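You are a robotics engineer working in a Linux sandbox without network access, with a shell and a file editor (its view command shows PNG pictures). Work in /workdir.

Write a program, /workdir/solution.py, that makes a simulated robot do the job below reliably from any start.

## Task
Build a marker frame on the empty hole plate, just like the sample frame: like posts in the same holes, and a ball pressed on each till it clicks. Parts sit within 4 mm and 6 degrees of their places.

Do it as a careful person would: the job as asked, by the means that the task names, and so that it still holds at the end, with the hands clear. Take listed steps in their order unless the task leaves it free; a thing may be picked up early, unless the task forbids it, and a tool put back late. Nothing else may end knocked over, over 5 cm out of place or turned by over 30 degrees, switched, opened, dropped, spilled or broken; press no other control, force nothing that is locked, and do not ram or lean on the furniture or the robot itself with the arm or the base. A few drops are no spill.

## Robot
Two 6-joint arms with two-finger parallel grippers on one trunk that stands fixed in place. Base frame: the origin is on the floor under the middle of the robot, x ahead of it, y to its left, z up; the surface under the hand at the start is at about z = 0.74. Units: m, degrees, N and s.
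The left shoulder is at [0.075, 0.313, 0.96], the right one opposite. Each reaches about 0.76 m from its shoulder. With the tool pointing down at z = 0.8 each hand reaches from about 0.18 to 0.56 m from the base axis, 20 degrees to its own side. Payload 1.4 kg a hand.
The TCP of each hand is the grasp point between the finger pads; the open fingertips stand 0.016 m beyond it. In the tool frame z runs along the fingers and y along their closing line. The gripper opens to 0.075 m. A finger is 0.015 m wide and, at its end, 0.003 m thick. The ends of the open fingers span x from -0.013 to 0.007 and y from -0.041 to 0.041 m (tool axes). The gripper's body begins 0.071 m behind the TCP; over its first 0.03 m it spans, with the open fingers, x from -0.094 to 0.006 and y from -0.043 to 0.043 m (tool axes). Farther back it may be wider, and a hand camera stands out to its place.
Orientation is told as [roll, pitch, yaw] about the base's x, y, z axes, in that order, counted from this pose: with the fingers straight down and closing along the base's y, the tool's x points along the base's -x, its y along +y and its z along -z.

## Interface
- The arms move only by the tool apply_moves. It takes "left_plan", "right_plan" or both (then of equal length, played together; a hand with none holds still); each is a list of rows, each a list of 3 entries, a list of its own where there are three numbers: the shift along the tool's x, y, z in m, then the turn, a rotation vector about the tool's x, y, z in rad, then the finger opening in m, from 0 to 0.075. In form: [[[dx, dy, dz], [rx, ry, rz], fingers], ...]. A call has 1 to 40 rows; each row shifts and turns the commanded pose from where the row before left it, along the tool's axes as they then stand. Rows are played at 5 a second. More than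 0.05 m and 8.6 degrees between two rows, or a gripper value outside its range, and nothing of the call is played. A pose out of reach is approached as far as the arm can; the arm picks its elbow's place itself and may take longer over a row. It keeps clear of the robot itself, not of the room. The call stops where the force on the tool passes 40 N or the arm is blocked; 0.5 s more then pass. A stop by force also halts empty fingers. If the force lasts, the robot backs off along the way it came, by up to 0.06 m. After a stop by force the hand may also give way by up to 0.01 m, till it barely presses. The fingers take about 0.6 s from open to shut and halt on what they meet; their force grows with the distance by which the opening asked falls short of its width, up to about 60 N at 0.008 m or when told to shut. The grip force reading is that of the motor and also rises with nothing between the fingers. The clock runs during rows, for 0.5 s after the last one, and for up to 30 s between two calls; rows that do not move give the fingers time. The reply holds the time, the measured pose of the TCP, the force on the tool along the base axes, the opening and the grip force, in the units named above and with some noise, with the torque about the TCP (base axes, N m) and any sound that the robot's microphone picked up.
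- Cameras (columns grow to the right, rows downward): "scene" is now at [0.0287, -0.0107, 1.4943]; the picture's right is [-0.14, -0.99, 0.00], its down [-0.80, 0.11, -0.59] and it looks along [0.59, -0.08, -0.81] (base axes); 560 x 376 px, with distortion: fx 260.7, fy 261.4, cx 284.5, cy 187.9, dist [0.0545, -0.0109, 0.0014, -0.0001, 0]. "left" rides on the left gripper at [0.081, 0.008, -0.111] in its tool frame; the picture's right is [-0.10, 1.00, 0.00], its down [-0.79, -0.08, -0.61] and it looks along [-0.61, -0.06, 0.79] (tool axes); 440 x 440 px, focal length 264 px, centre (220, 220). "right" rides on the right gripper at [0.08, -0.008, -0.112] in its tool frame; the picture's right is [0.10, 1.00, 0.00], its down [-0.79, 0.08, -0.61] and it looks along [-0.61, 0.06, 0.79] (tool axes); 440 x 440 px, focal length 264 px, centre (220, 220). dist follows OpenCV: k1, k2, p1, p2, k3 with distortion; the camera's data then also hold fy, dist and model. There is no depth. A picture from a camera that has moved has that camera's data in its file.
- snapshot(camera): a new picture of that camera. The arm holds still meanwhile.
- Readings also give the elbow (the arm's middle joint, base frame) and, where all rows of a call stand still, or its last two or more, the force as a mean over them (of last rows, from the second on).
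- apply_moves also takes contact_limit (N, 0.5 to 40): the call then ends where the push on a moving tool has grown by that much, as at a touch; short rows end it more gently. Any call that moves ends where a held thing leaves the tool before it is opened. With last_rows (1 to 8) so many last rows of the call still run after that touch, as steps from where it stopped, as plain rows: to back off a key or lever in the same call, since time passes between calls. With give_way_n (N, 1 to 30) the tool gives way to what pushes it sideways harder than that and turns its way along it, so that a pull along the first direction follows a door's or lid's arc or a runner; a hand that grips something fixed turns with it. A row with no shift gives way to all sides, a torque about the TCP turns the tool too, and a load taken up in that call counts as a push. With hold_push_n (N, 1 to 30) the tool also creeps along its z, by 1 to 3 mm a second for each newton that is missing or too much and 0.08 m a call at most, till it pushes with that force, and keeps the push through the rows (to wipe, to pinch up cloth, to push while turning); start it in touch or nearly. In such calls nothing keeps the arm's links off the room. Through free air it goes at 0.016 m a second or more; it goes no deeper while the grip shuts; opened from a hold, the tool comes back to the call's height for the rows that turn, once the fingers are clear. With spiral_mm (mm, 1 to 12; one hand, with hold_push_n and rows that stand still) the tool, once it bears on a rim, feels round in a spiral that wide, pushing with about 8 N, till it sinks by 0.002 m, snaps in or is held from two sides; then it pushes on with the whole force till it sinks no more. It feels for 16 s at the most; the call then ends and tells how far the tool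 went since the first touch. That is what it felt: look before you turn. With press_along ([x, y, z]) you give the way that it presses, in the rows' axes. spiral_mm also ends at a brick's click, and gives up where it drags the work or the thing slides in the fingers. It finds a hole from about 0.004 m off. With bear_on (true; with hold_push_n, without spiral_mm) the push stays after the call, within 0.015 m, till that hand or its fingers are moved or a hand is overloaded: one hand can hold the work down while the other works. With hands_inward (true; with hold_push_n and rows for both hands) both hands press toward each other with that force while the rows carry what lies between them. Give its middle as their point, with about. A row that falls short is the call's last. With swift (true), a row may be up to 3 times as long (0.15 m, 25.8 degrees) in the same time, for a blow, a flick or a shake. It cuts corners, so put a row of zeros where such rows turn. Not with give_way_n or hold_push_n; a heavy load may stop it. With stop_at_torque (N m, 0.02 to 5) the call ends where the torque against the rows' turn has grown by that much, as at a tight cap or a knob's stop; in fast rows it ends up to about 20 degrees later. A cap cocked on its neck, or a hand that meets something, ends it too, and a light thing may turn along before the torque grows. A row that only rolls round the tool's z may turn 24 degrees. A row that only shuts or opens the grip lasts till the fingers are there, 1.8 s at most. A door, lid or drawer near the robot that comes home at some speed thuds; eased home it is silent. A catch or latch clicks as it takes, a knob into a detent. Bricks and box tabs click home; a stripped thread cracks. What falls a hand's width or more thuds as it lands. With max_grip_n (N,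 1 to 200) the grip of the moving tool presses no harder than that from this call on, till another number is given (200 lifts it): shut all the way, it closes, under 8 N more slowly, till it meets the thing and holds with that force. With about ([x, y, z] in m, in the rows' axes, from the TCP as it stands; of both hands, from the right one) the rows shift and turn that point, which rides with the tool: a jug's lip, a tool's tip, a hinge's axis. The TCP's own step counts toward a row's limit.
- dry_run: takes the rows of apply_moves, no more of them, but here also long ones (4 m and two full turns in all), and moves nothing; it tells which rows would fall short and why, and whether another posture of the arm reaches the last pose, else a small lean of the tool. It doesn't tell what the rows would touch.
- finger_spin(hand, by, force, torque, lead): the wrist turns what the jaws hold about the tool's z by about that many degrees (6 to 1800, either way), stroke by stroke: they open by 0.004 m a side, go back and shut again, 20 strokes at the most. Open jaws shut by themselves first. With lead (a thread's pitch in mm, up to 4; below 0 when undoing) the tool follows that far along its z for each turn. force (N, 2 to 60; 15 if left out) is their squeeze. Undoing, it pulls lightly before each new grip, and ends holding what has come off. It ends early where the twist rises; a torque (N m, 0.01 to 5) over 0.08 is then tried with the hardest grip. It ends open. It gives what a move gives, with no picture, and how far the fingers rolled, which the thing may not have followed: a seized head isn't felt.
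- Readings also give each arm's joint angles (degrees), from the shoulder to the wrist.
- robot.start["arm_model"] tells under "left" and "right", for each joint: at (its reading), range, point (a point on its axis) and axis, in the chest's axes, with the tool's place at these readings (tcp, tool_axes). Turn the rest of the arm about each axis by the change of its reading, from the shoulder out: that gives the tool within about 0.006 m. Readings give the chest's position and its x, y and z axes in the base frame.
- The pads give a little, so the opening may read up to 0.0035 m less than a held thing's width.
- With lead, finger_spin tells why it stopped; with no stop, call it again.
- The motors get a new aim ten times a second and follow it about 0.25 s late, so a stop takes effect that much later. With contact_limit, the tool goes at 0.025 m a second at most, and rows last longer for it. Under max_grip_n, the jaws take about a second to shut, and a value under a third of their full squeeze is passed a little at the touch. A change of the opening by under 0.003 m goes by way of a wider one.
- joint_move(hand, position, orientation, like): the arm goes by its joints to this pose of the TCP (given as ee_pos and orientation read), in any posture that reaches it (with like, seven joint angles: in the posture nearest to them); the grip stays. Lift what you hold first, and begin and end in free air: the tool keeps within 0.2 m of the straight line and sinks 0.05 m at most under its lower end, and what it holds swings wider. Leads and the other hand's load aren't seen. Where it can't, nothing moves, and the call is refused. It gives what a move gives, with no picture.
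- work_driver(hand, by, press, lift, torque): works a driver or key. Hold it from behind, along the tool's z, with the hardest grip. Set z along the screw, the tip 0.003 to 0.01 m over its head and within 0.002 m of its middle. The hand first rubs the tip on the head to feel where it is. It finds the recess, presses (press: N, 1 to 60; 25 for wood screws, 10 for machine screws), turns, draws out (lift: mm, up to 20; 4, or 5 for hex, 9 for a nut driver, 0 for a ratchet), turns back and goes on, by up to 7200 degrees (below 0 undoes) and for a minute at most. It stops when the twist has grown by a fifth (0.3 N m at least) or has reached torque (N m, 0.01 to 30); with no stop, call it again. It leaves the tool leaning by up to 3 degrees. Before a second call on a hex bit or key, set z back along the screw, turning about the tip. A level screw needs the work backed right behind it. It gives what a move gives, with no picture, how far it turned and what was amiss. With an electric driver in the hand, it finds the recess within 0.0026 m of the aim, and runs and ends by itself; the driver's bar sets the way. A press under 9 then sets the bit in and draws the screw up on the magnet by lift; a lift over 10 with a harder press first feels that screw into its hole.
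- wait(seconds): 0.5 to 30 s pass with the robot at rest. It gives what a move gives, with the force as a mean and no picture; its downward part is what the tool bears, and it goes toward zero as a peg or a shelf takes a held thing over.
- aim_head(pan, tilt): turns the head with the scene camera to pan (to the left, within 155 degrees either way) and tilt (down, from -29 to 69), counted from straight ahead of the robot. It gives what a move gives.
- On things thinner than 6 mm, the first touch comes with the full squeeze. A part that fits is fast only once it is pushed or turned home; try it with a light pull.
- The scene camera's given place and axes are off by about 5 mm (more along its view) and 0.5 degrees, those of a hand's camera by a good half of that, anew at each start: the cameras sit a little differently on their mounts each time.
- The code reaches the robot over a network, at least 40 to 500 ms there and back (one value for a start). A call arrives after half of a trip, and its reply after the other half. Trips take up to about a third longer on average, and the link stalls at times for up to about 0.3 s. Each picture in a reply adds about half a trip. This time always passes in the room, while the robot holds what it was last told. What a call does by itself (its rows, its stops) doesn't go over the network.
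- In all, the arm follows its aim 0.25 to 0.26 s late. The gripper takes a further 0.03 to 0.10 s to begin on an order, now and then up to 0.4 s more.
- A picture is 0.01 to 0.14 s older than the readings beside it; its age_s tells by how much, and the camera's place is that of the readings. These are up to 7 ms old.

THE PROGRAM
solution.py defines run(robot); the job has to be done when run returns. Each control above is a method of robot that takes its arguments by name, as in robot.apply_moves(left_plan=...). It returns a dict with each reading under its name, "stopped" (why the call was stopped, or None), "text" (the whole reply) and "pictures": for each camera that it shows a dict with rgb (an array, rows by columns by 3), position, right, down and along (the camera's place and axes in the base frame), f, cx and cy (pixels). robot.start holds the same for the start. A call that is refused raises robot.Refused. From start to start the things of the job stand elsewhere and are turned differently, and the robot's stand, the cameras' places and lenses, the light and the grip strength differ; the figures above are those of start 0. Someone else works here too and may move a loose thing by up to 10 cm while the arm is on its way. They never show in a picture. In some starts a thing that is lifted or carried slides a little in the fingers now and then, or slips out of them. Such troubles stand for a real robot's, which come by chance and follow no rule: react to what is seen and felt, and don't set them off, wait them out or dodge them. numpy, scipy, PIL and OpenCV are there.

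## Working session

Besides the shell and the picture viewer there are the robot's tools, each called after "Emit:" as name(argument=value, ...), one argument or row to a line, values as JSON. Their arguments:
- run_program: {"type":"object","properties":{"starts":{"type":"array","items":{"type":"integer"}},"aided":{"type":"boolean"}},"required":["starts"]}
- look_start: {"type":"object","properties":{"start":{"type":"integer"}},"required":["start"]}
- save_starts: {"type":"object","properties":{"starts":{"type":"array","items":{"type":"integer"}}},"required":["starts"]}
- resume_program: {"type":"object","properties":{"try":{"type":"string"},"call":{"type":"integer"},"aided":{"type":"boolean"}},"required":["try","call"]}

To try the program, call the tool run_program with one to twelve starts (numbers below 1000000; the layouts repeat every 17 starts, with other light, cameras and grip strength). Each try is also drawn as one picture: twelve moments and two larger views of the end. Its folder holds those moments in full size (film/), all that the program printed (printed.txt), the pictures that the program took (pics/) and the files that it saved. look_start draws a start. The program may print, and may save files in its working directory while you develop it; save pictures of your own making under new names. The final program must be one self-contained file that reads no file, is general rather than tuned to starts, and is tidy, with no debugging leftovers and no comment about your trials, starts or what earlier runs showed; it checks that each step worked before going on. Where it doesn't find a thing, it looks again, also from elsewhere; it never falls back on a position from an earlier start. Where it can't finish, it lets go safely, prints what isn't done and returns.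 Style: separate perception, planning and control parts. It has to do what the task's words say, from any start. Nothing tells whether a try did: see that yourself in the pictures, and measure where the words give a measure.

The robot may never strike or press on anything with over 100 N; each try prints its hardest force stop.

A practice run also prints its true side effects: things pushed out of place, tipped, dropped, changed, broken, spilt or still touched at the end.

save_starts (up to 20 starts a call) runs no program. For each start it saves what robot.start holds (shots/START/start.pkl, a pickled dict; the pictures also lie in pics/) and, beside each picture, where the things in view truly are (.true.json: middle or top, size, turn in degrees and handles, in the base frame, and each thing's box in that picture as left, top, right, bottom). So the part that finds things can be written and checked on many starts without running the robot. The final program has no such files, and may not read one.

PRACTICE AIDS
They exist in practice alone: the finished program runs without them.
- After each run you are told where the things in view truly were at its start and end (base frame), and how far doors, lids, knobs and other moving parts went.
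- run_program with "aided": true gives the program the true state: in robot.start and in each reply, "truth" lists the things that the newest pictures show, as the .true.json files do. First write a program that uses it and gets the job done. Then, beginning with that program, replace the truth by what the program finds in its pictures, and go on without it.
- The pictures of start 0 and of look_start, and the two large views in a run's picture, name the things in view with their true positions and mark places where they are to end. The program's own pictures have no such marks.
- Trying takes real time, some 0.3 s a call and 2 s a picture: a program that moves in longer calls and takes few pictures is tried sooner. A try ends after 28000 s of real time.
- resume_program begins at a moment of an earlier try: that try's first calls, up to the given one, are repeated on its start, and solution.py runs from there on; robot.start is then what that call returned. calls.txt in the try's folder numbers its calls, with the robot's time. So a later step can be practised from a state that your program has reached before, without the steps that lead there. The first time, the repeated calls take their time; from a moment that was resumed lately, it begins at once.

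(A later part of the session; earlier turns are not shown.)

View /workdir/dev/v/m.png

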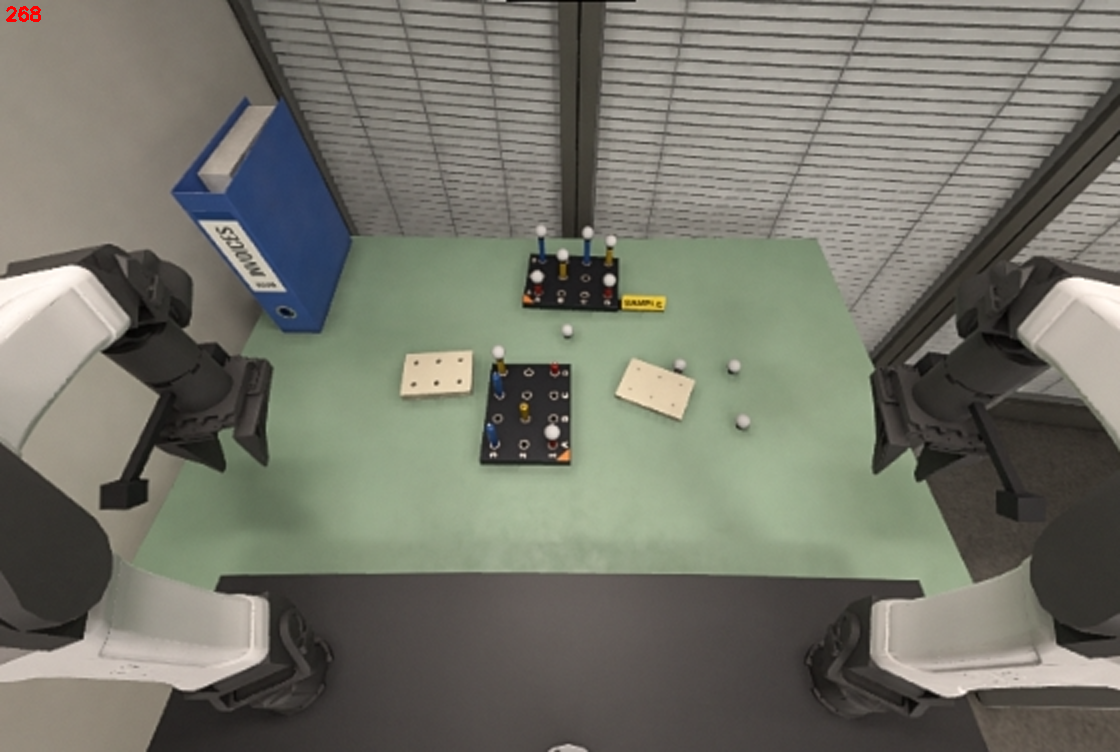

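```bash
cd /workdir; ls; wc -l src/*; cat src/p0_head.py src/p1_kin.py
```

```text
dev
pics
runs
shots
solution.py
src
start0
   255 src/p0_head.py
   143 src/p1_kin.py
   809 src/p2_see.py
   344 src/p3_plan.py
   185 src/p3b_choice.py
   230 src/p4_ctrl.py
   612 src/p5_job.py
  2578 total
"""Build a marker frame on the empty hole plate, like the sample frame.

The head camera tells roughly where things are.  The hand cameras measure them
exactly; the white rings of the plate also show how far each hand truly is
from where its motors say.  Every part is then picked, measured in the fingers,
lined up over its hole or stud and pressed home, and the result is looked at.

Sections: geometry, things, kinematics, perception, planning, control, the job.
Lengths are in metres and angles in radians.
"""
from dataclasses import dataclass, field, replace
from functools import cached_property, lru_cache, partial

import cv2
import numpy as np
from scipy.optimize import least_squares, linear_sum_assignment
from scipy.spatial.transform import Rotation

# =============================================================================
# Geometry
# =============================================================================

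MM = 0.001
DEG = np.pi / 180
UP = np.array([0.0, 0.0, 1.0])
X, Y, Z = range(3)


def score_of(scored):
    return scored[0]


def norm(v):
    return np.linalg.norm(v, axis=-1)


def unit(v):
    return v / np.maximum(norm(v), 1e-12)[..., None]


def dot(a, b):
    return np.sum(a * b, axis=-1)


def ramp(value, low, high):
    """0 at low, 1 at high, level beyond them."""
    return np.clip((value - low) / (high - low), 0, 1)


def angle_between(a, b):
    return np.arccos(np.clip(dot(unit(a), unit(b)), -1, 1))


def heading(angle):
    """Level unit vectors at these angles from the x axis."""
    angle = np.asarray(angle, float)
    return np.stack([np.cos(angle), np.sin(angle), np.zeros_like(angle)], -1)


def turn(vector):
    return Rotation.from_rotvec(vector).as_matrix()


def turn_vector(matrix):
    return Rotation.from_matrix(matrix).as_rotvec()


def turn_about(axis, angle):
    """Rotation matrices about one coordinate axis, for any array of angles."""
    angle = np.asarray(angle, float)
    j, k = (axis + 1) % 3, (axis + 2) % 3
    matrix = np.zeros(angle.shape + (3, 3))
    matrix[..., axis, axis] = 1
    matrix[..., j, j] = matrix[..., k, k] = np.cos(angle)
    matrix[..., k, j] = np.sin(angle)
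    matrix[..., j, k] = -np.sin(angle)
    return matrix


def turn_between(a, b):
    """The smallest rotation that takes direction a to direction b."""
    return turn(unit(np.cross(a, b)) * angle_between(a, b))


def across(axis):
    """Two unit vectors at right angles to the axis and to each other."""
    one = unit(np.cross([0.0, 1.0, 0.0] if abs(axis[Y]) < 0.9 else UP, axis))
    return one, np.cross(axis, one)


def grid_of(*ranges):
    """All combinations of the given values, one to a row."""
    return np.stack(np.meshgrid(*ranges, indexing="ij"), -1).reshape(-1, len(ranges))


def spread(reach, step):
    count = int(round(reach / step))
    return np.arange(-count, count + 1) * step


@dataclass(frozen=True)
class Pose:
    """A rigid placement, or an array of them."""
    rot: np.ndarray
    pos: np.ndarray

    def __matmul__(self, other):
        return Pose(self.rot @ other.rot, self.place(other.pos))

    def __getitem__(self, index):
        return Pose(self.rot[index], self.pos[index])

    def place(self, points):
        return self.pos + np.einsum("...ij,...j->...i", self.rot, points)

    def place_all(self, points):
        """Every point under every pose."""
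        return self.pos[..., None, :] + points @ np.swapaxes(self.rot, -1, -2)

    def inverse(self):
        back = np.swapaxes(self.rot, -1, -2)
        return Pose(back, -np.einsum("...ij,...j->...i", back, self.pos))

    def shifted(self, shift):
        pos = self.pos + shift
        return Pose(np.broadcast_to(self.rot, pos.shape + (3,)), pos)

    def turned(self, rot, about):
        return Pose(rot @ self.rot, about + rot @ (self.pos - about))

    @property
    def yaw(self):
        return np.arctan2(self.rot[..., Y, X], self.rot[..., X, X])


def level_pose(x, y, z, yaw):
    return Pose(turn_about(Z, yaw), np.stack(np.broadcast_arrays(x, y, z), -1).astype(float))


# =============================================================================
# Things
# =============================================================================

TABLE_Z = 0.74
PLATE_Z = TABLE_Z + 20 * MM
WORK_AREA = np.array([[0.21, -0.53], [0.93, 0.53]])

# The plate's frame lies on its top, amid the holes, x along the lettered side.
HOLES = np.array([[(i - 1.5) * 0.05, (j - 1) * 0.05, 0] for j in range(3) for i in range(4)])
HOLE_NAMES = [letter + digit for digit in "123" for letter in "ABCD"]
RING_RADIUS = 7.28 * MM
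PLATE_MIDDLE = np.array([-5, -4, 0]) * MM
PLATE_HALF = np.array([101, 76]) * MM
CORNER_MARK = np.array([-96.5, -72, 0]) * MM
HOLDER_HALF = np.array([64, 47]) * MM
HOLDER_NESTS = grid_of([-42, 0, 42], [-25, 25], [0]) * MM
PEG_HOLDER_Z, HOLE_HOLDER_Z = TABLE_Z + 12 * MM, TABLE_Z + 20 * MM

STUD_LENGTH = 9 * MM
SOCKET_RADIUS = 7 * MM


@dataclass(frozen=True)
class Kind:
    """A sort of part.  Its origin is a post's shoulder or a ball's middle."""
    name: str
    colour: str
    radius: float
    body: float      # length of the coloured body above the origin
    below: float     # from the origin down to the foot's or socket's end
    stroke: float    # how far it travels from first entering to being home

    @property
    def above(self):
        return self.body + STUD_LENGTH if self.body else self.radius


BALL = Kind("ball", "pale", 12 * MM, 0.0, 20 * MM, STUD_LENGTH)
POSTS = tuple(Kind(name + " post", colour, 6.5 * MM, body * MM, 15 * MM, 15 * MM)
              for name, colour, body in
              (("short", "red", 26), ("medium", "yellow", 44), ("long", "blue", 62)))

# The ways in which a ball may rest: on its socket, on sphere and socket, or on the sphere alone.
LYING_BALL_TILT = 73 * DEG
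BALL_TILTS = np.r_[0, np.repeat([LYING_BALL_TILT, *np.array([90, 105, 120, 135, 150, 170]) * DEG], 60)]
BALL_AXES = (heading(np.arange(len(BALL_TILTS)) * 6 * DEG) * np.sin(BALL_TILTS)[:, None]
             + UP * np.cos(BALL_TILTS)[:, None])


@dataclass(frozen=True, eq=False)
class Part:
    kind: Kind
    origin: np.ndarray
    axis: np.ndarray = field(default_factory=UP.copy)
    votes: np.ndarray = 0.0    # of a ball: what the looks so far say for each of BALL_AXES

    def at(self, height):
        return self.origin + height * self.axis

    def moved(self, pose):
        return Part(self.kind, pose.place(self.origin), pose.rot @ self.axis)

    @property
    def middle(self):
        return self.at(self.kind.body / 2)

    @property
    def tip(self):
        """The end that goes first into the hole or onto the stud."""
        return self.at(-self.kind.below)

    @property
    def tilt(self):
        return angle_between(self.axis, UP)

    @property
    def upright(self):
        return self.tilt < 20 * DEG


def seated(kind, plate, hole, post_kind=None):
    """A part as it sits when home: a post in the hole, or a ball on that post."""
    height = post_kind.body + BALL.below if kind is BALL else 0.0
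    return Part(kind, HOLES[hole] + height * UP).moved(plate)


def covers(pose, half, points, margin=0.0):
    """Whether points lie over the rectangle of this half size about the pose."""
    local = pose.inverse().place(points)
    return np.all(np.abs(local[..., :2]) < half + margin, axis=-1)


def plate_middle(plate):
    return Pose(plate.rot, plate.place(PLATE_MIDDLE))


# The fingers in the tool frame: wedges with one edge along z.
FINGER_TIP = np.array([4.5, 1.5, 16.0]) * MM   # y counts from the inner face
FINGER_NEAR_X = 7 * MM
FINGER_Z = np.array([-70, -48, -6, 8, 16]) * MM
FINGER_FAR_X = np.array([-76, -54, -17, -7, 1]) * MM
FINGER_THICKNESS = np.array([24, 22.5, 6.5, 4, 3]) * MM
FULL_OPENING = 75 * MM


def inside_hand(points, opening, margin):
    """Whether points of the tool frame lie in the fingers or the gripper's body."""
    x, y, z = points[..., X], np.abs(points[..., Y]) - opening / 2, points[..., Z]
    finger = ((z < FINGER_Z[-1] + margin) & (y > -margin)
              & (y < np.interp(z, FINGER_Z, FINGER_THICKNESS) + margin)
              & (x > np.interp(z, FINGER_Z, FINGER_FAR_X) - margin))
    body = (z < -58 * MM) & (np.abs(points[..., Y]) < max(opening / 2 + 28 * MM, 48 * MM))
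    return (finger | body) & (x < FINGER_NEAR_X + margin) & (x > -0.1)


# =============================================================================
# Kinematics
# =============================================================================

SIDES = {"left": 1, "right": -1}
TOOL_DOWN = np.diag([-1.0, 1.0, -1.0])
SHOULDER = np.array([0.06, 0.3, 0.96])
SHOULDER_OFFSET, UPPER_ARM, WRIST = 0.02, 0.264, 0.0742
FOREARM, FOREARM_BEND = np.hypot(0.245, 0.06), np.arctan2(0.06, 0.245)
WRIST_TO_TCP = np.array([0.044, 0.0, 0.1661])
JOINTS = np.arange(6)
SHOULDER_JOINT, WRIST_PITCH, WRIST_YAW = 1, 3, 4
JOINT_RANGE = np.array([[-100, -15, 34, -80, 12, -110], [110, 100, 166, 82, 168, 110]]) * DEG


def tool_rotation(tilt, yaw):
    """Fingers closing level, leaning by tilt so that they point along yaw."""
    return turn_about(Z, yaw) @ turn_about(Y, -np.asarray(tilt)) @ TOOL_DOWN


def shoulder_of(side):
    return SHOULDER * [1, side, 1]


def bearing(side, point):
    """Direction of a point as seen from the shoulder."""
    offset = point - shoulder_of(side)
    return np.arctan2(offset[..., Y], offset[..., X])


def forward(q, side):
    """Tool pose for joint angles (the wrist's yaw reads 90 degrees when straight)."""
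    upper = q[..., 1]
    fore = upper + q[..., 2] - FOREARM_BEND
    pitch = q[..., 1:4].sum(-1)
    out = (SHOULDER_OFFSET + UPPER_ARM * np.sin(upper) + FOREARM * np.sin(fore)
           + WRIST * np.sin(pitch))
    high = UPPER_ARM * np.cos(upper) + FOREARM * np.cos(fore) + WRIST * np.cos(pitch)
    swing = -side * q[..., 0]
    rot = (turn_about(Z, swing) @ turn_about(Y, pitch)
           @ turn_about(X, -side * (q[..., 4] - np.pi / 2)) @ turn_about(Z, -side * q[..., 5]))
    wrist = shoulder_of(side) + heading(swing) * out[..., None] + UP * high[..., None]
    return Pose(rot, wrist + rot @ WRIST_TO_TCP)


def inverse(pose, side):
    """Joint angles for tool poses; NaN where the arm is too short."""
    wrist = pose.pos - pose.rot @ WRIST_TO_TCP - shoulder_of(side)
    swing = np.arctan2(wrist[..., Y], wrist[..., X])
    rot = turn_about(Z, -swing) @ pose.rot
    pitch = np.arctan2(rot[..., X, Z], rot[..., Z, Z]) % (2 * np.pi)
    yaw = np.arcsin(np.clip(-rot[..., Y, Z], -1, 1))
    roll = np.arctan2(rot[..., Y, X], rot[..., Y, Y])
    out = norm(wrist[..., :2]) - SHOULDER_OFFSET - WRIST * np.sin(pitch)
    high = wrist[..., Z] - WRIST * np.cos(pitch)
    cosine = (out ** 2 + high ** 2 - UPPER_ARM ** 2 - FOREARM ** 2) / (2 * UPPER_ARM * FOREARM)
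    bend = np.arccos(np.where(np.abs(cosine) <= 1, cosine, np.nan))
    upper = np.arctan2(out, high) - np.arctan2(FOREARM * np.sin(bend),
                                               UPPER_ARM + FOREARM * np.cos(bend))
    elbow = bend + FOREARM_BEND
    return np.stack([-side * swing, upper, elbow, pitch - upper - elbow,
                     np.pi / 2 - side * yaw, -side * roll], -1)


def in_range(q, slack=0.0):
    return np.all((q > JOINT_RANGE[0] - slack) & (q < JOINT_RANGE[1] + slack), axis=-1)


def jacobian(q, side, point):
    """How a point of the tool frame moves, and the tool turns, with each joint."""
    step = 1e-5
    here, there = forward(q, side), forward(q + step * np.eye(6), side)
    return np.vstack([(there.place(point) - here.place(point)).T,
                      turn_vector(there.rot @ here.rot.T).T]) / step


def blend(q, joint_doubt, pose, turn_doubt, side):
    """The joint angles that agree best with rough ones and with a reading of the tool's pose."""
    here = forward(q, side)
    doubt = np.repeat([0.08 * MM, turn_doubt], 3)
    slopes = jacobian(q, side, np.zeros(3)) / doubt[:, None]
    miss = np.concatenate([pose.pos - here.pos, turn_vector(pose.rot @ here.rot.T)]) / doubt
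    return q + np.linalg.solve(slopes.T @ slopes + np.eye(6) / joint_doubt ** 2, slopes.T @ miss)


def weight_torques(q):
    """Rough torques (N m) of the arm's own weight on its six joints."""
    upper = np.sin(q[..., 1])
    fore = np.sin(q[..., 1] + q[..., 2] - FOREARM_BEND)
    pitch, yaw = q[..., 1:4].sum(-1), q[..., 4] - np.pi / 2
    wrist = np.sin(pitch) * (0.87 + 0.62 * np.cos(yaw))
    elbow = wrist + 4.9 * fore
    none = np.zeros_like(upper)
    return np.stack([none, elbow + 8.3 * upper, elbow, wrist,
                     0.62 * np.cos(pitch) * np.sin(yaw), none], -1)


def sliding_lag(q):
    """How far the aims lie ahead of joints that slide back, and of joints that slide forth."""
    load = np.abs(weight_torques(q)) * [0, 1, 0, 0, 0, 0]
    return (([0.6, 0.6, 1.4, 1.35, 1.1, 0.9] + 0.14 * load) * DEG,
            ([0.6, 0.5, 0.85, 1.45, 1.05, 0.85] + 0.11 * load) * DEG)


@dataclass(frozen=True)
class ArmModel:
    """How the true tool pose follows from what the motors read."""
    side: int
    values: np.ndarray

    # Joint zeros, sag per N m, the shoulder's shift and lean, the tool's shift and turn.
    SPREAD = np.concatenate([np.array([0.6, 0.6, 0.5, 2.2, 1.8, 2.0]) * DEG,
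                             np.array([0.04, 0.08, 0.25, 0.25]) * DEG,
                             np.array([7, 4, 2.5]) * MM, np.array([0.4, 0.4]) * DEG,
                             np.full(3, 1.0 * MM), np.full(3, 0.25 * DEG)])

    @classmethod
    def typical(cls, side):
        values = np.zeros(len(cls.SPREAD))
        values[6:10] = np.array([0.02, 0.07, 0.35, 0.3]) * DEG
        values[13:15] = np.array([0.4 * side, -0.7]) * DEG
        return cls(side, values)

    @cached_property
    def mount(self):
        rot, shoulder = turn([*self.values[13:15], 0]), shoulder_of(self.side)
        return Pose(rot, shoulder - rot @ shoulder + self.values[10:13])

    @cached_property
    def flange(self):
        return Pose(turn(self.values[18:21]), self.values[15:18])

    def joint_errors(self, q):
        return self.values[:6] + weight_torques(q) * np.r_[0, self.values[6:10], 0]

    def pose(self, q):
        return self.mount @ forward(q + self.joint_errors(q), self.side) @ self.flange

    def joints(self, pose):
        true = inverse(self.mount.inverse() @ pose @ self.flange.inverse(), self.side)
        return true - self.joint_errors(true - self.joint_errors(true))
```

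```bash
cd /workdir; cat src/p2_see.py
```

```text
# =============================================================================
# Perception: pictures
# =============================================================================

TABLE_COLOUR = np.array([0.85, 1.0, 0.86])   # under white light, green set to 1


def table_colour(rgb):
    """The table's colour in a picture: that of its greenest large area."""
    smooth = cv2.blur(rgb.astype(np.float32), (5, 5))
    r, g, b = np.moveaxis(smooth, -1, 0)
    greenness = g / (r + b + 1) * (g > 60)
    return np.median(smooth[np.abs(greenness - np.percentile(greenness, 92)) < 0.015], axis=0)


def camera_pose(picture):
    axes = np.stack([picture["right"], picture["down"], picture["along"]], 1)
    return Pose(Rotation.from_matrix(axes).as_matrix(), np.array(picture["position"], float))


def sample(image, pixels, outside=0.0):
    """Interpolated values of an image at any array of (column, row) places."""
    flat = np.nan_to_num(pixels.reshape(-1, 2), nan=-9).astype(np.float32)
    width = 1024
    padded = np.zeros((-(-max(len(flat), 1) // width) * width, 2), np.float32)
    padded[:len(flat)] = flat
    values = cv2.remap(image, padded.reshape(-1, width, 2), None, cv2.INTER_LINEAR,
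                       borderMode=cv2.BORDER_CONSTANT, borderValue=(outside,) * 3)
    return values.reshape(len(padded), -1)[:len(flat)].reshape(pixels.shape[:-1] + image.shape[2:])


class View:
    """A white-balanced picture with its camera, and the hand if that is in it."""

    def __init__(self, picture, camera, table, tool=None, opening=None):
        self.camera, self.tool, self.opening = camera, tool, opening
        self.focal = np.array([picture["f"], picture.get("fy", picture["f"])])
        self.centre = np.array([picture["cx"], picture["cy"]]) - 0.5
        self.distortion = np.array(picture.get("dist", np.zeros(5)), float)
        self.rgb = (picture["rgb"] * (TABLE_COLOUR / table)).astype(np.float32)
        self.size = np.array(self.rgb.shape[1::-1])

    @property
    def eye(self):
        return self.camera.pos

    def project(self, points):
        local = (points - self.eye) @ self.camera.rot
        flat = local[..., :2] / np.maximum(local[..., 2:], 1e-3)
        if self.distortion.any():
            k1, k2, p1, p2, k3 = self.distortion
            x, y = flat[..., 0], flat[..., 1]
            r2 = np.minimum(x * x + y * y, 4.0)
            radial = 1 + r2 * (k1 + r2 * (k2 + r2 * k3))
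            flat = np.stack([x * radial + 2 * p1 * x * y + p2 * (r2 + 2 * x * x),
                             y * radial + 2 * p2 * x * y + p1 * (r2 + 2 * y * y)], -1)
        return flat * self.focal + self.centre

    def rays(self, pixels):
        flat = ((pixels - self.centre) / self.focal).reshape(-1, 1, 2)
        flat = cv2.undistortPoints(flat, np.eye(3), self.distortion).reshape(pixels.shape)
        return unit(np.concatenate([flat, np.ones_like(flat[..., :1])], -1)) @ self.camera.rot.T

    def at_height(self, points, z):
        """Where the lines of sight through these points come to height z."""
        rays = points - self.eye
        return self.eye + rays * ((z - self.eye[Z]) / np.minimum(rays[..., Z], -1e-4))[..., None]

    def shows(self, points, margin=1.5 * MM):
        """Whether points are in the picture and not behind the hand."""
        pixels = self.project(points)
        shown = np.all((pixels > 3) & (pixels < self.size - 4), axis=-1)
        if self.tool is not None:
            to_tool = self.tool.inverse()
            eye = to_tool.place(self.eye)
            rays = to_tool.place(points) - eye
            depths = np.minimum(np.arange(0.06, 0.175, 0.0025), norm(rays)[..., None])
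            along = eye + unit(rays)[..., None, :] * depths[..., None]
            shown &= ~inside_hand(along, self.opening, margin).any(-1)
        return shown

    @cached_property
    def likeness(self):
        """For each colour that matters, how much every pixel looks like it (0 to 1)."""
        r, g, b = np.moveaxis(self.rgb, -1, 0)
        light = (r + g + b) / 3
        hue = (g - b) / np.maximum(r - b, 0.05)
        scale = np.maximum(light, 0.3)
        warmth, greenness = (r - b) / scale, (g - (r + b) / 2) / scale
        maps = {
            "red": ramp((r - g) / scale, 0.05, 0.4) * ramp(hue, 0.55, 0.35) * ramp(r, 1.15, 0.95),
            "orange": ramp(r - b, 0.4, 0.8) * ramp(hue, 0.2, 0.3) * ramp(hue, 0.65, 0.55),
            "yellow": ramp(warmth, 0.35, 0.65) * ramp(hue, 0.48, 0.6) * ramp(light, 0.12, 0.25),
            "blue": ramp(-warmth, 0.12, 0.5),
            "beige": ramp(warmth, 0.07, 0.13) * ramp(greenness, 0.1, 0.06) * ramp(light, 0.7, 0.95),
            "pale": ramp(greenness, 0.125, 0.06) * ramp(np.abs(warmth), 0.15, 0.08)
            * ramp(light, 0.45, 0.65),
            "green": ramp(greenness, 0.07, 0.12) * ramp(np.abs(warmth), 0.3, 0.15)
            * ramp(light, 0.3, 0.45),
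            "dark": ramp(self.rgb.max(-1), 0.6, 0.35),
        }
        return {name: image.astype(np.float32) for name, image in maps.items()}

    @cached_property
    def contrast(self):
        """Linear colour mixes, in which an edge of that colour keeps its exact place."""
        r, g, b = np.moveaxis(self.rgb, -1, 0)
        light = (r + g + b) / 3
        return {"red": r - g, "yellow": (r + g) / 2 - b, "blue": b - r, "dark": -light,
                "white": self.rgb.min(-1),
                "any": np.stack([light, r + b - 2 * g, 1.2 * (r - b)], -1)}


class Chart:
    """A picture redrawn on a level plane, as if seen from straight above."""

    def __init__(self, view, low, high, cell, z):
        self.low, self.cell = np.array(low[:2]), cell
        xs, ys = np.meshgrid(np.arange(low[X], high[X], cell), np.arange(low[Y], high[Y], cell))
        self.points = np.stack([xs, ys, np.full_like(xs, z)], -1)
        self.pixels = view.project(self.points)
        step = 1 if view.tool is None else 4
        shown = view.shows(self.points[::step, ::step], 3 * MM).astype(np.float32)
        self.shown = cv2.resize(shown, xs.shape[::-1], interpolation=cv2.INTER_LINEAR)

    def draw(self, image):
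        return sample(image, self.pixels)

    def read(self, drawing, points):
        return sample(drawing, (points[..., :2] - self.low) / self.cell)

    def offsets(self, reach):
        """The (x, y) places of the cells of a square filter."""
        steps = spread(reach, self.cell)
        return np.stack(np.meshgrid(steps, steps), -1)


def contrast_filter(inside, outside):
    return (inside / inside.sum() - outside / outside.sum()).astype(np.float32)


# =============================================================================
# Perception: plates, holders and clutter
# =============================================================================

def find_rectangles(chart, drawing, half, count, least):
    """Level poses (yaw up to a half turn) of the best matching rectangles."""
    offsets = chart.offsets(norm(half) + 12 * MM)
    yaws = np.arange(0, 180, 3) * DEG
    scores = []
    for yaw in yaws:
        beyond = np.max(np.abs(offsets @ turn_about(Z, yaw)[:2, :2]) - half, axis=-1)
        kernel = contrast_filter((beyond < 0) & (beyond > -20 * MM), (beyond > 0) & (beyond < 10 * MM))
        scores.append(cv2.filter2D(drawing, -1, kernel))
    best, yaw_index = np.max(scores, axis=0), np.argmax(scores, axis=0)
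    found = []
    while len(found) < count and best.max() > least:
        cell = np.unravel_index(best.argmax(), best.shape)
        found.append(level_pose(*chart.points[cell], yaws[yaw_index[cell]]))
        best[norm(chart.points - chart.points[cell]) < 1.8 * half.min()] = 0
    return found


def ring_response(view, chart):
    distance = norm(chart.offsets(13 * MM))
    kernel = contrast_filter(np.abs(distance - RING_RADIUS) < 1.3 * MM,
                             (distance < 4 * MM) | (np.abs(distance - 11.5 * MM) < 1.3 * MM))
    return cv2.filter2D(chart.draw(view.contrast["white"]), -1, kernel) * chart.shown


def search_plate(view, guess, reach, swing):
    """The level pose near the guess that best explains rings, outline and corner mark.

    Returns it with its score and, for each hole, the nearest ring and its strength.
    """
    span = reach + 0.15
    chart = Chart(view, guess.pos - span, guess.pos + span, 1.5 * MM, PLATE_Z)
    rings = ring_response(view, chart)
    rings = np.clip(rings / max(np.percentile(rings, 99.95), 0.05), 0, 1).astype(np.float32)
    soft_rings = cv2.GaussianBlur(cv2.dilate(rings, np.ones((5, 5))), (0, 0), 1.5)
    mark = cv2.GaussianBlur(chart.draw(view.likeness["orange"]), (0, 0), 3)
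    dark = (chart.draw(view.likeness["dark"]) - 0.5) * chart.shown

    steps = grid_of(spread(reach, 3 * MM), spread(reach, 3 * MM), spread(swing, 1.5 * DEG))
    poses = level_pose(guess.pos[X] + steps[:, 0], guess.pos[Y] + steps[:, 1], PLATE_Z,
                       guess.yaw + steps[:, 2])
    border = np.array([[x, y, 0] for x in (-1, -0.5, 0, 0.5, 1) for y in (-1, -0.33, 0.33, 1)
                       if 1 in (abs(x), abs(y))])
    inner = PLATE_MIDDLE + border * [*(PLATE_HALF - 6 * MM), 0]
    scores = (chart.read(soft_rings, poses.place_all(HOLES)).sum(-1)
              + 4 * chart.read(mark, poses.place(CORNER_MARK))
              + 8 * chart.read(dark, poses.place_all(inner)).mean(-1))
    pose = poses[scores.argmax()]

    around = np.pad(grid_of(*[spread(7 * MM, 0.5 * MM)] * 2), ((0, 0), (0, 1)))
    places = pose.place(HOLES)[:, None] + around
    strength = chart.read(rings, places)
    return pose, scores.max(), places[np.arange(len(HOLES)), strength.argmax(1)], strength.max(1)


def nudged(pose, change):
    return Pose(turn(change[3:]) @ pose.rot, pose.pos + change[:3])


@dataclass(frozen=True)
class PlateSight:
    """A plate as one picture shows it, with the covariance of (shift, turn)."""
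    pose: Pose
    covariance: np.ndarray
    rings: int


def table_share(view, plate):
    """How much of a plate's top shows the table instead, as it does if the plate is a hole off."""
    points = plate_middle(plate).place(grid_of(*np.linspace(7 * MM - PLATE_HALF, PLATE_HALF - 7 * MM, 15).T, [0]))
    return np.mean(sample(view.likeness["green"], view.project(points)) * view.shows(points))


def track_plate(view, guess, least_rings):
    """Fit the plate's full pose to its white rings, from a guess a few mm off."""
    doubt = np.repeat([6 * MM, 1 * DEG], 3)
    spokes = np.tile(heading(np.arange(20) * 18 * DEG), (len(HOLES), 1))
    hole_of = np.repeat(np.arange(len(HOLES)), 20)
    on_ring = HOLES[hole_of] + spokes * RING_RADIUS
    shown = view.shows(guess.place(on_ring), 2.5 * MM)
    change = np.zeros(6)
    for reach in (4.5 * MM, 3.2 * MM, 2.6 * MM):
        pose = nudged(guess, change * doubt)
        steps = np.linspace(-reach, reach, 25)
        profile = sample(view.contrast["white"], view.project(
            pose.place(on_ring[:, None] + spokes[:, None] * steps[:, None])))
        floor = np.maximum(profile[:, :3].min(1), profile[:, -3:].min(1))
        height = profile.max(1) - floor
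        good = shown & (floor < 0.65) & (height > 0.2)
        if good.sum() < 20:
            return None
        weight = np.clip(profile - (floor + 0.4 * height)[:, None], 0, None)[good]
        ridge = on_ring[good] + spokes[good] * (weight @ steps / weight.sum(1))[:, None]
        seen = view.project(pose.place(ridge))
        tangent = view.project(pose.place(ridge + np.cross(UP, spokes[good]) * 1e-4)) - seen
        normal = unit(tangent[:, ::-1] * [1, -1])

        def misfit(values):
            pixels = view.project(nudged(guess, values * doubt).place(on_ring[good]))
            return np.concatenate([dot(pixels - seen, normal) / 0.25, values])

        fit = least_squares(misfit, change, loss="soft_l1")
        change = fit.x
    agreeing = np.bincount(hole_of[good][np.abs(fit.fun[:-6]) < 2], minlength=len(HOLES))
    rings = int(np.sum(agreeing >= 8))
    pose = nudged(guess, change * doubt)
    if rings < least_rings or agreeing.sum() < 0.7 * good.sum() or table_share(view, pose) > 0.04:
        return None
    return PlateSight(pose, np.linalg.inv(fit.jac.T @ fit.jac) * np.outer(doubt, doubt), rings)


def locate_plate(view, guess, least_rings, reach):
    """The plate's pose in a hand camera's picture, when the guess may be off by reach."""
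    pose, score, rings, strength = search_plate(view, guess, reach, 9 * DEG)
    clear = strength > 0.35
    if clear.sum() < 4 or score < 5:
        return None
    doubt = np.repeat([15 * MM, 4 * DEG], 3)
    seen = view.project(rings[clear])

    def misfit(values):
        pixels = view.project(nudged(pose, values * doubt).place(HOLES[clear]))
        return np.concatenate([(pixels - seen).ravel() / 0.7, values])

    change = least_squares(misfit, np.zeros(6), loss="soft_l1").x
    return track_plate(view, nudged(pose, change * doubt), least_rings)


def find_plates(view):
    """Rough poses of the hole plates in the head camera's picture, the clearest first."""
    chart = Chart(view, *WORK_AREA, 4 * MM, (TABLE_Z + PLATE_Z) / 2)
    found = []
    for middle in find_rectangles(chart, chart.draw(view.likeness["dark"]), PLATE_HALF, 4, 0.35):
        tries = []
        for yaw in (middle.yaw, middle.yaw + np.pi):
            pos = middle.pos - turn_about(Z, yaw) @ PLATE_MIDDLE
            tries.append(search_plate(view, level_pose(*pos, yaw), 12 * MM, 6 * DEG)[:2])
        found.append(max(tries, key=lambda result: result[1]))
    return [pose for pose, score in sorted(found, key=lambda result: -result[1]) if score > 8][:2]


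def find_table(view):
    """The middle and half size of the table's top."""
    chart = Chart(view, WORK_AREA[0] - 0.15, WORK_AREA[1] + 0.15, 4 * MM, TABLE_Z)
    green = (chart.draw(view.likeness["green"]) > 0.5).astype(np.uint8)
    labels = cv2.connectedComponents(cv2.morphologyEx(green, cv2.MORPH_OPEN, np.ones((5, 5))))[1]
    areas = np.bincount(labels.ravel(), minlength=2)
    top = chart.points[(labels > 0) & (areas[labels] > areas[1:].max() / 20)]
    low, high = np.percentile(top, [0.1, 99.9], axis=0)
    return level_pose(*(low + high) / 2, 0), (high - low)[:2] / 2


def find_holders(view):
    """The poses of the holders' tops.  The one with dark holes is the thicker."""
    chart = Chart(view, *WORK_AREA, 3 * MM, PEG_HOLDER_Z)
    poses = find_rectangles(chart, chart.draw(view.likeness["beige"]), HOLDER_HALF, 2, 0.45)
    nests = HOLDER_NESTS[:, None] + grid_of(*[spread(8 * MM, 2 * MM)] * 2, [0])
    lights = [sample(view.contrast["white"], view.project(pose.place(nests))) for pose in poses]
    shades = [np.median(light.min(1)) / np.median(light) for light in lights]
    limit = np.mean(shades) if len(shades) == 2 else 0.62
    return [Pose(pose.rot, view.at_height(pose.pos, HOLE_HOLDER_Z if shade < limit else PEG_HOLDER_Z))
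            for pose, shade in zip(poses, shades)]


def find_bulky_things(view):
    """Large coloured patches, as (pose of the highest that their top may be, half size)."""
< truncated lines 312-517 >
...5] * lean) @ frame[:2]))

    values = np.zeros(6)
    if start is not None:
        values[:3] = frame @ (start.origin - guess.origin) / shift
        values[3:5] = frame[:2] @ start.axis / max(dot(start.axis, guess.axis), 0.3) / lean
    for reach in reaches:
        part = placed(values)
        seen, normals, usable, found = [], [], [], []
        for contrast, points, tangents, inner in outline(view.eye, part, viewpoint):
            pixels = view.project(points)
            normal = unit((view.project(points + 1e-4 * tangents) - pixels)[:, ::-1] * [1, -1])
            normal *= np.sign(dot(normal, pixels - view.project(inner)))[:, None]
            offset, there = find_edges(view, contrast, pixels, normal, reach)
            seen.append(pixels + normal * offset[:, None])
            normals.append(normal)
            found.append(there)
            shown = view.shows(points, 1.2 * MM) & clear_of_itself(view.eye, part, contrast, points)
            usable.append(shown & (there | (contrast != "dark")))
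        seen, normals, usable, found = map(np.concatenate, (seen, normals, usable, found))
        good = usable & found
        if good.sum() < 6:
            return guess, 0.0

        def gaps(trial):
            points = np.vstack([piece[1] for piece in outline(view.eye, placed(trial), viewpoint)])
            fringe = 0.15 * trial[5] - GLOW if guess.kind is BALL else COLOUR_FRINGE + 0.3 * trial[5]
            return dot(view.project(points[good]) - seen[good], normals[good]) - fringe

        def misfit(trial):
            gap = gaps(trial)
            softened = gap / (1 + (gap / (0.35 * reach)) ** 2) ** 0.4
            return np.concatenate([softened / (0.2 * np.sqrt(good.sum() / 8)), trial])

        values = least_squares(misfit, values, diff_step=None, method="lm").x
    return placed(values), np.sum(np.abs(gaps(values)) < 0.7) / usable.sum()


def measure_resting(view, part):
    """Refine a part that stands or lies at a known height; also tells how well it fits."""
    if part.upright:
        fitted, agreement = fit_part(view, part, Doubt((4 * MM, 4 * MM, 3 * MM), (0.1 * DEG, 0.1 * DEG)))
    else:
        fitted, agreement = fit_part(view, part, Doubt((3 * MM, 4 * MM, 4 * MM), (0.1 * DEG, 8 * DEG)),
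                                     unit(np.cross(UP, part.axis)))
    return replace(part, origin=view.at_height(fitted.origin, part.origin[Z]), axis=fitted.axis), agreement


def pinpoint(far_eye, far_point, near_eye, near_point):
    """The point on the near line of sight that best suits the far one and the height given."""
    far_ray, near_ray = unit(far_point - far_eye), unit(near_point - near_eye)
    slopes = np.r_[np.cross(far_ray, near_ray) / (0.7 * MM), near_ray[Z] / (0.9 * MM)]
    misses = np.r_[np.cross(far_ray, far_point - near_point) / (0.7 * MM), 0]
    return near_point + near_ray * (slopes @ misses) / (slopes @ slopes)


def socket_votes(view, middle, plates):
    """For each of BALL_AXES, how well the black round a ball suits a socket that points so."""
    ray = unit(middle - view.eye)
    plane = np.array(across(ray))
    offsets = grid_of(*[spread(23 * MM, 1 * MM)] * 2)
    points = middle + offsets @ plane
    known = view.shows(points)
    on_ball = norm(offsets) < BALL.radius
    for plate in plates:
        for z in (TABLE_Z, PLATE_Z):
            known &= on_ball | ~covers(plate_middle(plate), PLATE_HALF, view.at_height(points, z), 3 * MM)
    r, g, b = sample(view.rgb, view.project(points)).T
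    light = (r + g + b) / 3
    black = (ramp(light / max(np.percentile(light[on_ball], 80), 0.05), 0.47, 0.18)
             * ramp((g - (r + b) / 2) / np.maximum(light, 0.25), 0.21, 0.1))

    pointing = -BALL_AXES @ plane.T
    sine, cosine = norm(pointing)[:, None], (BALL_AXES @ ray)[:, None]
    along = unit(pointing) @ offsets.T
    aside = (unit(pointing)[:, ::-1] * [1, -1]) @ offsets.T
    bulge = np.abs(cosine) * np.sqrt(np.maximum(SOCKET_RADIUS ** 2 - aside ** 2, 0))
    socket = ((np.abs(aside) < SOCKET_RADIUS) & (along > 10 * MM * sine - bulge)
              & (along < BALL.below * sine + bulge) & (~on_ball | (cosine > 0)))
    return socket @ ((black - 0.33) * known) + 9 * (BALL_TILTS <= LYING_BALL_TILT)


def stud_end_first(view, post):
    """Turn a lying post's axis so that it runs from the broad foot to the thin stud."""
    def stub_width(end, outward):
        sideways = unit(np.cross(outward, end - view.eye))
        along, aside = np.meshgrid(np.linspace(7, 14, 8) * MM, spread(9 * MM, 0.5 * MM))
        points = end + along[..., None] * outward + aside[..., None] * sideways
        colours = sample(view.contrast["any"], view.project(points))
        ground = np.linspace(colours[:3].mean(0), colours[-3:].mean(0), len(colours))
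        return np.mean(np.minimum(norm(colours - ground), 0.15) * (np.abs(aside) < 4.5 * MM))

    top = post.at(post.kind.body)
    if stub_width(post.origin, -post.axis) >= stub_width(top, post.axis):
        return post
    return Part(post.kind, top, -post.axis)


def settle_ball(view, ball, votes, support, plates):
    """Tell from a ball's size and socket, and from earlier votes, what it rests on and how."""
    middle = fit_part(view, ball, Doubt((15 * MM,) * 3, (0.1 * DEG,) * 2))[0].origin
    floors = np.array([support(point) for point in middle + 12 * MM * heading(np.arange(8) * 45 * DEG)])
    standing, lying = (min(floors + lift - middle[Z], key=abs) for lift in (BALL.below, BALL.radius))
    odds = min((lying / (3.5 * MM)) ** 2, 4) - min((standing / (3.5 * MM)) ** 2, 4)
    votes = votes + socket_votes(view, middle, plates) + 2.5 * odds * (BALL_TILTS == 0)
    miss = lying if votes.argmax() else standing
    height = middle[Z] + miss * (miss > -5 * MM)
    note(None, "settle", middle[Z] / MM, odds, miss / MM, "margin", votes[0] - votes[1:].max())  # dbg
    return Part(BALL, view.at_height(middle, height), BALL_AXES[votes.argmax()], votes)


def study_part(view, guess, support, known, plates):
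    """Find a part near a guess in a hand camera's picture, and how it stands or lies."""
    kind = guess.kind
    likeness = likeness_without(view, kind, known)
    floor = (lambda _: guess.origin[Z] - BALL.below) if kind is BALL else support
    seed = spot_part(view, kind, guess.middle, 22 * MM, 1.5 * MM, floor, likeness)[0][1].middle
    options = [(0.0, None)]
    for score, part in spot_part(view, kind, seed, 5 * MM, 0.6 * MM, floor, likeness):
        if score > 0.45:
            if kind is BALL:
                unmoved = norm(part.origin - guess.origin) < 13 * MM
                part = settle_ball(view, part, unmoved * guess.votes, support, plates)
            elif not part.upright:
                part = stud_end_first(view, part)
            part, agreement = measure_resting(view, part)
            note(None, "study", score, agreement, part)  # dbg
            if agreement > 0.35:
                options.append((score + 2 * agreement, part))
    return max(options, key=score_of)[1]


def refit_held(view, guess):
    """The held part as the picture shows it, also if it has slid; None if it is not there."""
    sideways = view.tool.rot[:, Y]
    part, agreement = fit_part(view, guess, Doubt((3 * MM, 1 * MM, 3 * MM), (1 * DEG, 0.5 * DEG)), sideways)
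    if agreement < 0.5:
        slide = unit(np.cross(sideways, guess.origin - view.eye))
        starts = [replace(guess, origin=guess.origin + way * slide) for way in spread(9 * MM, 3 * MM)]
        part, agreement = max((fit_part(view, guess, Doubt((6 * MM, 1 * MM, 6 * MM), (4 * DEG, 0.5 * DEG)),
                                        sideways, start) for start in starts), key=lambda fit: fit[1])
        note(None, "WIDE REFIT", agreement, (part.origin - guess.origin) / MM, angle_between(part.axis, guess.axis) / DEG)  # dbg
    note(None, "refit", agreement)  # dbg
    return part if agreement > 0.4 else None


def find_post(view, guess, reach):
    """A post in its hole, which may lean a little; None if it does not show there."""
    post, agreement = fit_part(view, guess, Doubt((reach, reach, 0.05 * MM), (1.5 * DEG, 1.5 * DEG)))
    note(None, "post", agreement, (post.at(post.kind.body) - guess.at(post.kind.body)) / MM)  # dbg
    return post if agreement > 0.25 else None


def colour_cover(view, part):
    """The share of a post's body or a ball that shows its colour; NaN if it is hidden."""
    ray = unit(part.middle - view.eye)
    sideways = unit(np.cross(part.axis, ray)) * part.kind.radius
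    lengthwise = np.cross(ray, sideways) if part.kind is BALL else part.axis * part.kind.body / 2
    pattern = grid_of(np.linspace(-0.7, 0.7, 7), [-0.4, 0, 0.4])
    points = part.middle + pattern @ np.array([lengthwise, sideways])
    shown = view.shows(points)
    if shown.mean() < 0.6:
        return np.nan
    return sample(view.likeness[part.kind.colour], view.project(points[shown])).mean()


def read_pattern(view, plate):
    """The kind of post in each hole of a finished frame."""
    pattern = {}
    for hole in range(len(HOLES)):
        scores = [colour_cover(view, seated(kind, plate, hole))
                  * colour_cover(view, seated(BALL, plate, hole, kind)) for kind in POSTS]
        if np.nan_to_num(scores).max() > 0.12:
            pattern[hole] = POSTS[np.nanargmax(scores)]
    return pattern


def find_loose_parts(view, support, known, plates, clutter):
    """The posts and balls that stand or lie about on the table, other than those known."""
    ground = view.likeness["green"] + view.likeness["beige"]
    ring = heading(np.arange(16) * 22.5 * DEG) * 24 * MM
    marks = np.array([plate.place(CORNER_MARK) for plate in plates])
    parts = []
    for kind in (*POSTS, BALL):
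        for score, part in spot_parts(view, kind, support, known):
            behind = view.at_height(part.middle, TABLE_Z)
            on_plate = any(covers(plate_middle(plate), PLATE_HALF, point)
                           for plate in plates for point in (behind, part.middle))
            if (score > (0.55 if kind is BALL else 0.45)
                    and (on_plate or sample(ground, view.project(part.middle + ring)).mean() > 0.3)
                    and norm(marks - view.at_height(part.middle, PLATE_Z)).min() > 13 * MM
                    and not any(covers(pose, half, behind, 4 * MM) for pose, half in clutter)):
                parts.append(part)
    return parts


def find_fingertip(view, sign):
    """The pixel of one fingertip in front of the plain table, or None."""
    tip = FINGER_TIP * [1, sign, 1] + [0, sign * view.opening / 2, 0]
    expected, root = view.project(view.tool.place(np.array([tip, tip + np.array([-5.5, 3 * sign, -20]) * MM])))
    forth = unit(expected - root)
    aside = forth[::-1] * [-1, 1]
    along, side = np.arange(-32, 24, 0.25), np.arange(-22, 22, 0.25)
    patch = sample(view.rgb, expected + along[:, None, None] * forth + side[:, None] * aside)[..., 1]
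    finger, table = np.percentile(patch, 3), np.median(patch[-40:])
    labels = cv2.connectedComponents((patch < (finger + table) / 2).astype(np.uint8))[1]
    if table < 0.6 or not labels[0].any():
        return None
    rows, columns = np.nonzero(labels == np.bincount(labels[0][labels[0] > 0]).argmax())
    end = rows > rows.max() - 12
    if not 140 < end.sum() < 330 or rows.max() > len(along) - 16:
        return None
    return (expected + forth * (along[0] + 0.25 * (rows[end].mean() + 5))
            + aside * (side[0] + 0.25 * columns[end].mean()))


def camera_shift(view):
    """How far a hand's camera sits from its given place (tool frame), by the fingertips."""
    pixels = [find_fingertip(view, sign) for sign in (-1, 1)]
    if any(pixel is None for pixel in pixels):
        return None
    rays = view.rays(np.array(pixels)) @ view.tool.rot
    span = np.array([0, view.opening + 2 * FINGER_TIP[Y], 0])
    depths = np.linalg.lstsq(np.stack([-rays[0], rays[1]], 1), span, rcond=None)[0]
    tips = rays * depths[:, None]
    shift = FINGER_TIP * [1, 0, 1] - tips.mean(0) - view.tool.inverse().place(view.eye)
    return shift if norm(tips[1] - tips[0] - span) < 1 * MM and norm(shift) < 14 * MM else None


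# =============================================================================
# Perception: the arms' true poses
# =============================================================================

class Calibration:
    """A Kalman filter over both arms' errors and the plate's place, fed by plate sights."""
    SIGHT_NOISE = np.diag(np.repeat([0.6 * MM, 0.12 * DEG], 3) ** 2)

    def __init__(self):
        size = len(ArmModel.SPREAD)
        self.slots = {side: slice(i * size, (i + 1) * size) for i, side in enumerate(SIDES.values())}
        self.state = np.concatenate([ArmModel.typical(side).values for side in self.slots] + [np.zeros(3)])
        self.covariance = np.diag(np.concatenate([ArmModel.SPREAD] * 2 + [np.ones(3)]) ** 2)
        self.models = {}
        self._publish()

    def _publish(self):
        self.models = {side: ArmModel(side, self.state[slot].copy()) for side, slot in self.slots.items()}

    @staticmethod
    def _plate_of(state):
        return level_pose(state[-3], state[-2], PLATE_Z, state[-1])

    @property
    def plate(self):
        return self._plate_of(self.state)

    def place_plate(self, pose, shift=10 * MM, swing=1.5 * DEG):
        """Start afresh from a rough pose of the plate."""
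        self.state[-3:] = pose.pos[X], pose.pos[Y], pose.yaw
        self.covariance[-3:, :] = self.covariance[:, -3:] = 0
        self.loosen_plate(shift, swing)

    def loosen_plate(self, shift, swing):
        self.covariance[-3:, -3:] += np.diag([shift, shift, swing]) ** 2

    def learn(self, side, q, tool, sight):
        """Take in a sight of the plate, made with joints q while the tool was thought at tool."""
        plate_in_tool = tool.inverse() @ sight.pose

        def misfit(state):
            seen = ArmModel(side, state[self.slots[side]]).pose(q) @ plate_in_tool
            plate = self._plate_of(state)
            return np.concatenate([seen.pos - plate.pos, turn_vector(seen.rot @ plate.rot.T)])

        def slopes(state):
            here = misfit(state)
            return here, np.array([misfit(state + step) - here for step in 1e-6 * np.eye(len(state))]).T / 1e-6

        noise = sight.covariance + self.SIGHT_NOISE
        error, slope = slopes(self.state)
        if error @ np.linalg.solve(slope @ self.covariance @ slope.T + noise, error) > 30:
            self.loosen_plate(30 * MM, 10 * DEG)
        state = self.state
        for _ in range(2):
            gain = self.covariance @ slope.T @ np.linalg.inv(slope @ self.covariance @ slope.T + noise)
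            state = self.state - gain @ (error + slope @ (self.state - state))
            error, slope = slopes(state)
        keep = np.eye(len(state)) - gain @ slope
        self.covariance = keep @ self.covariance @ keep.T + gain @ noise @ gain.T
        self.state = state
        self._publish()
```

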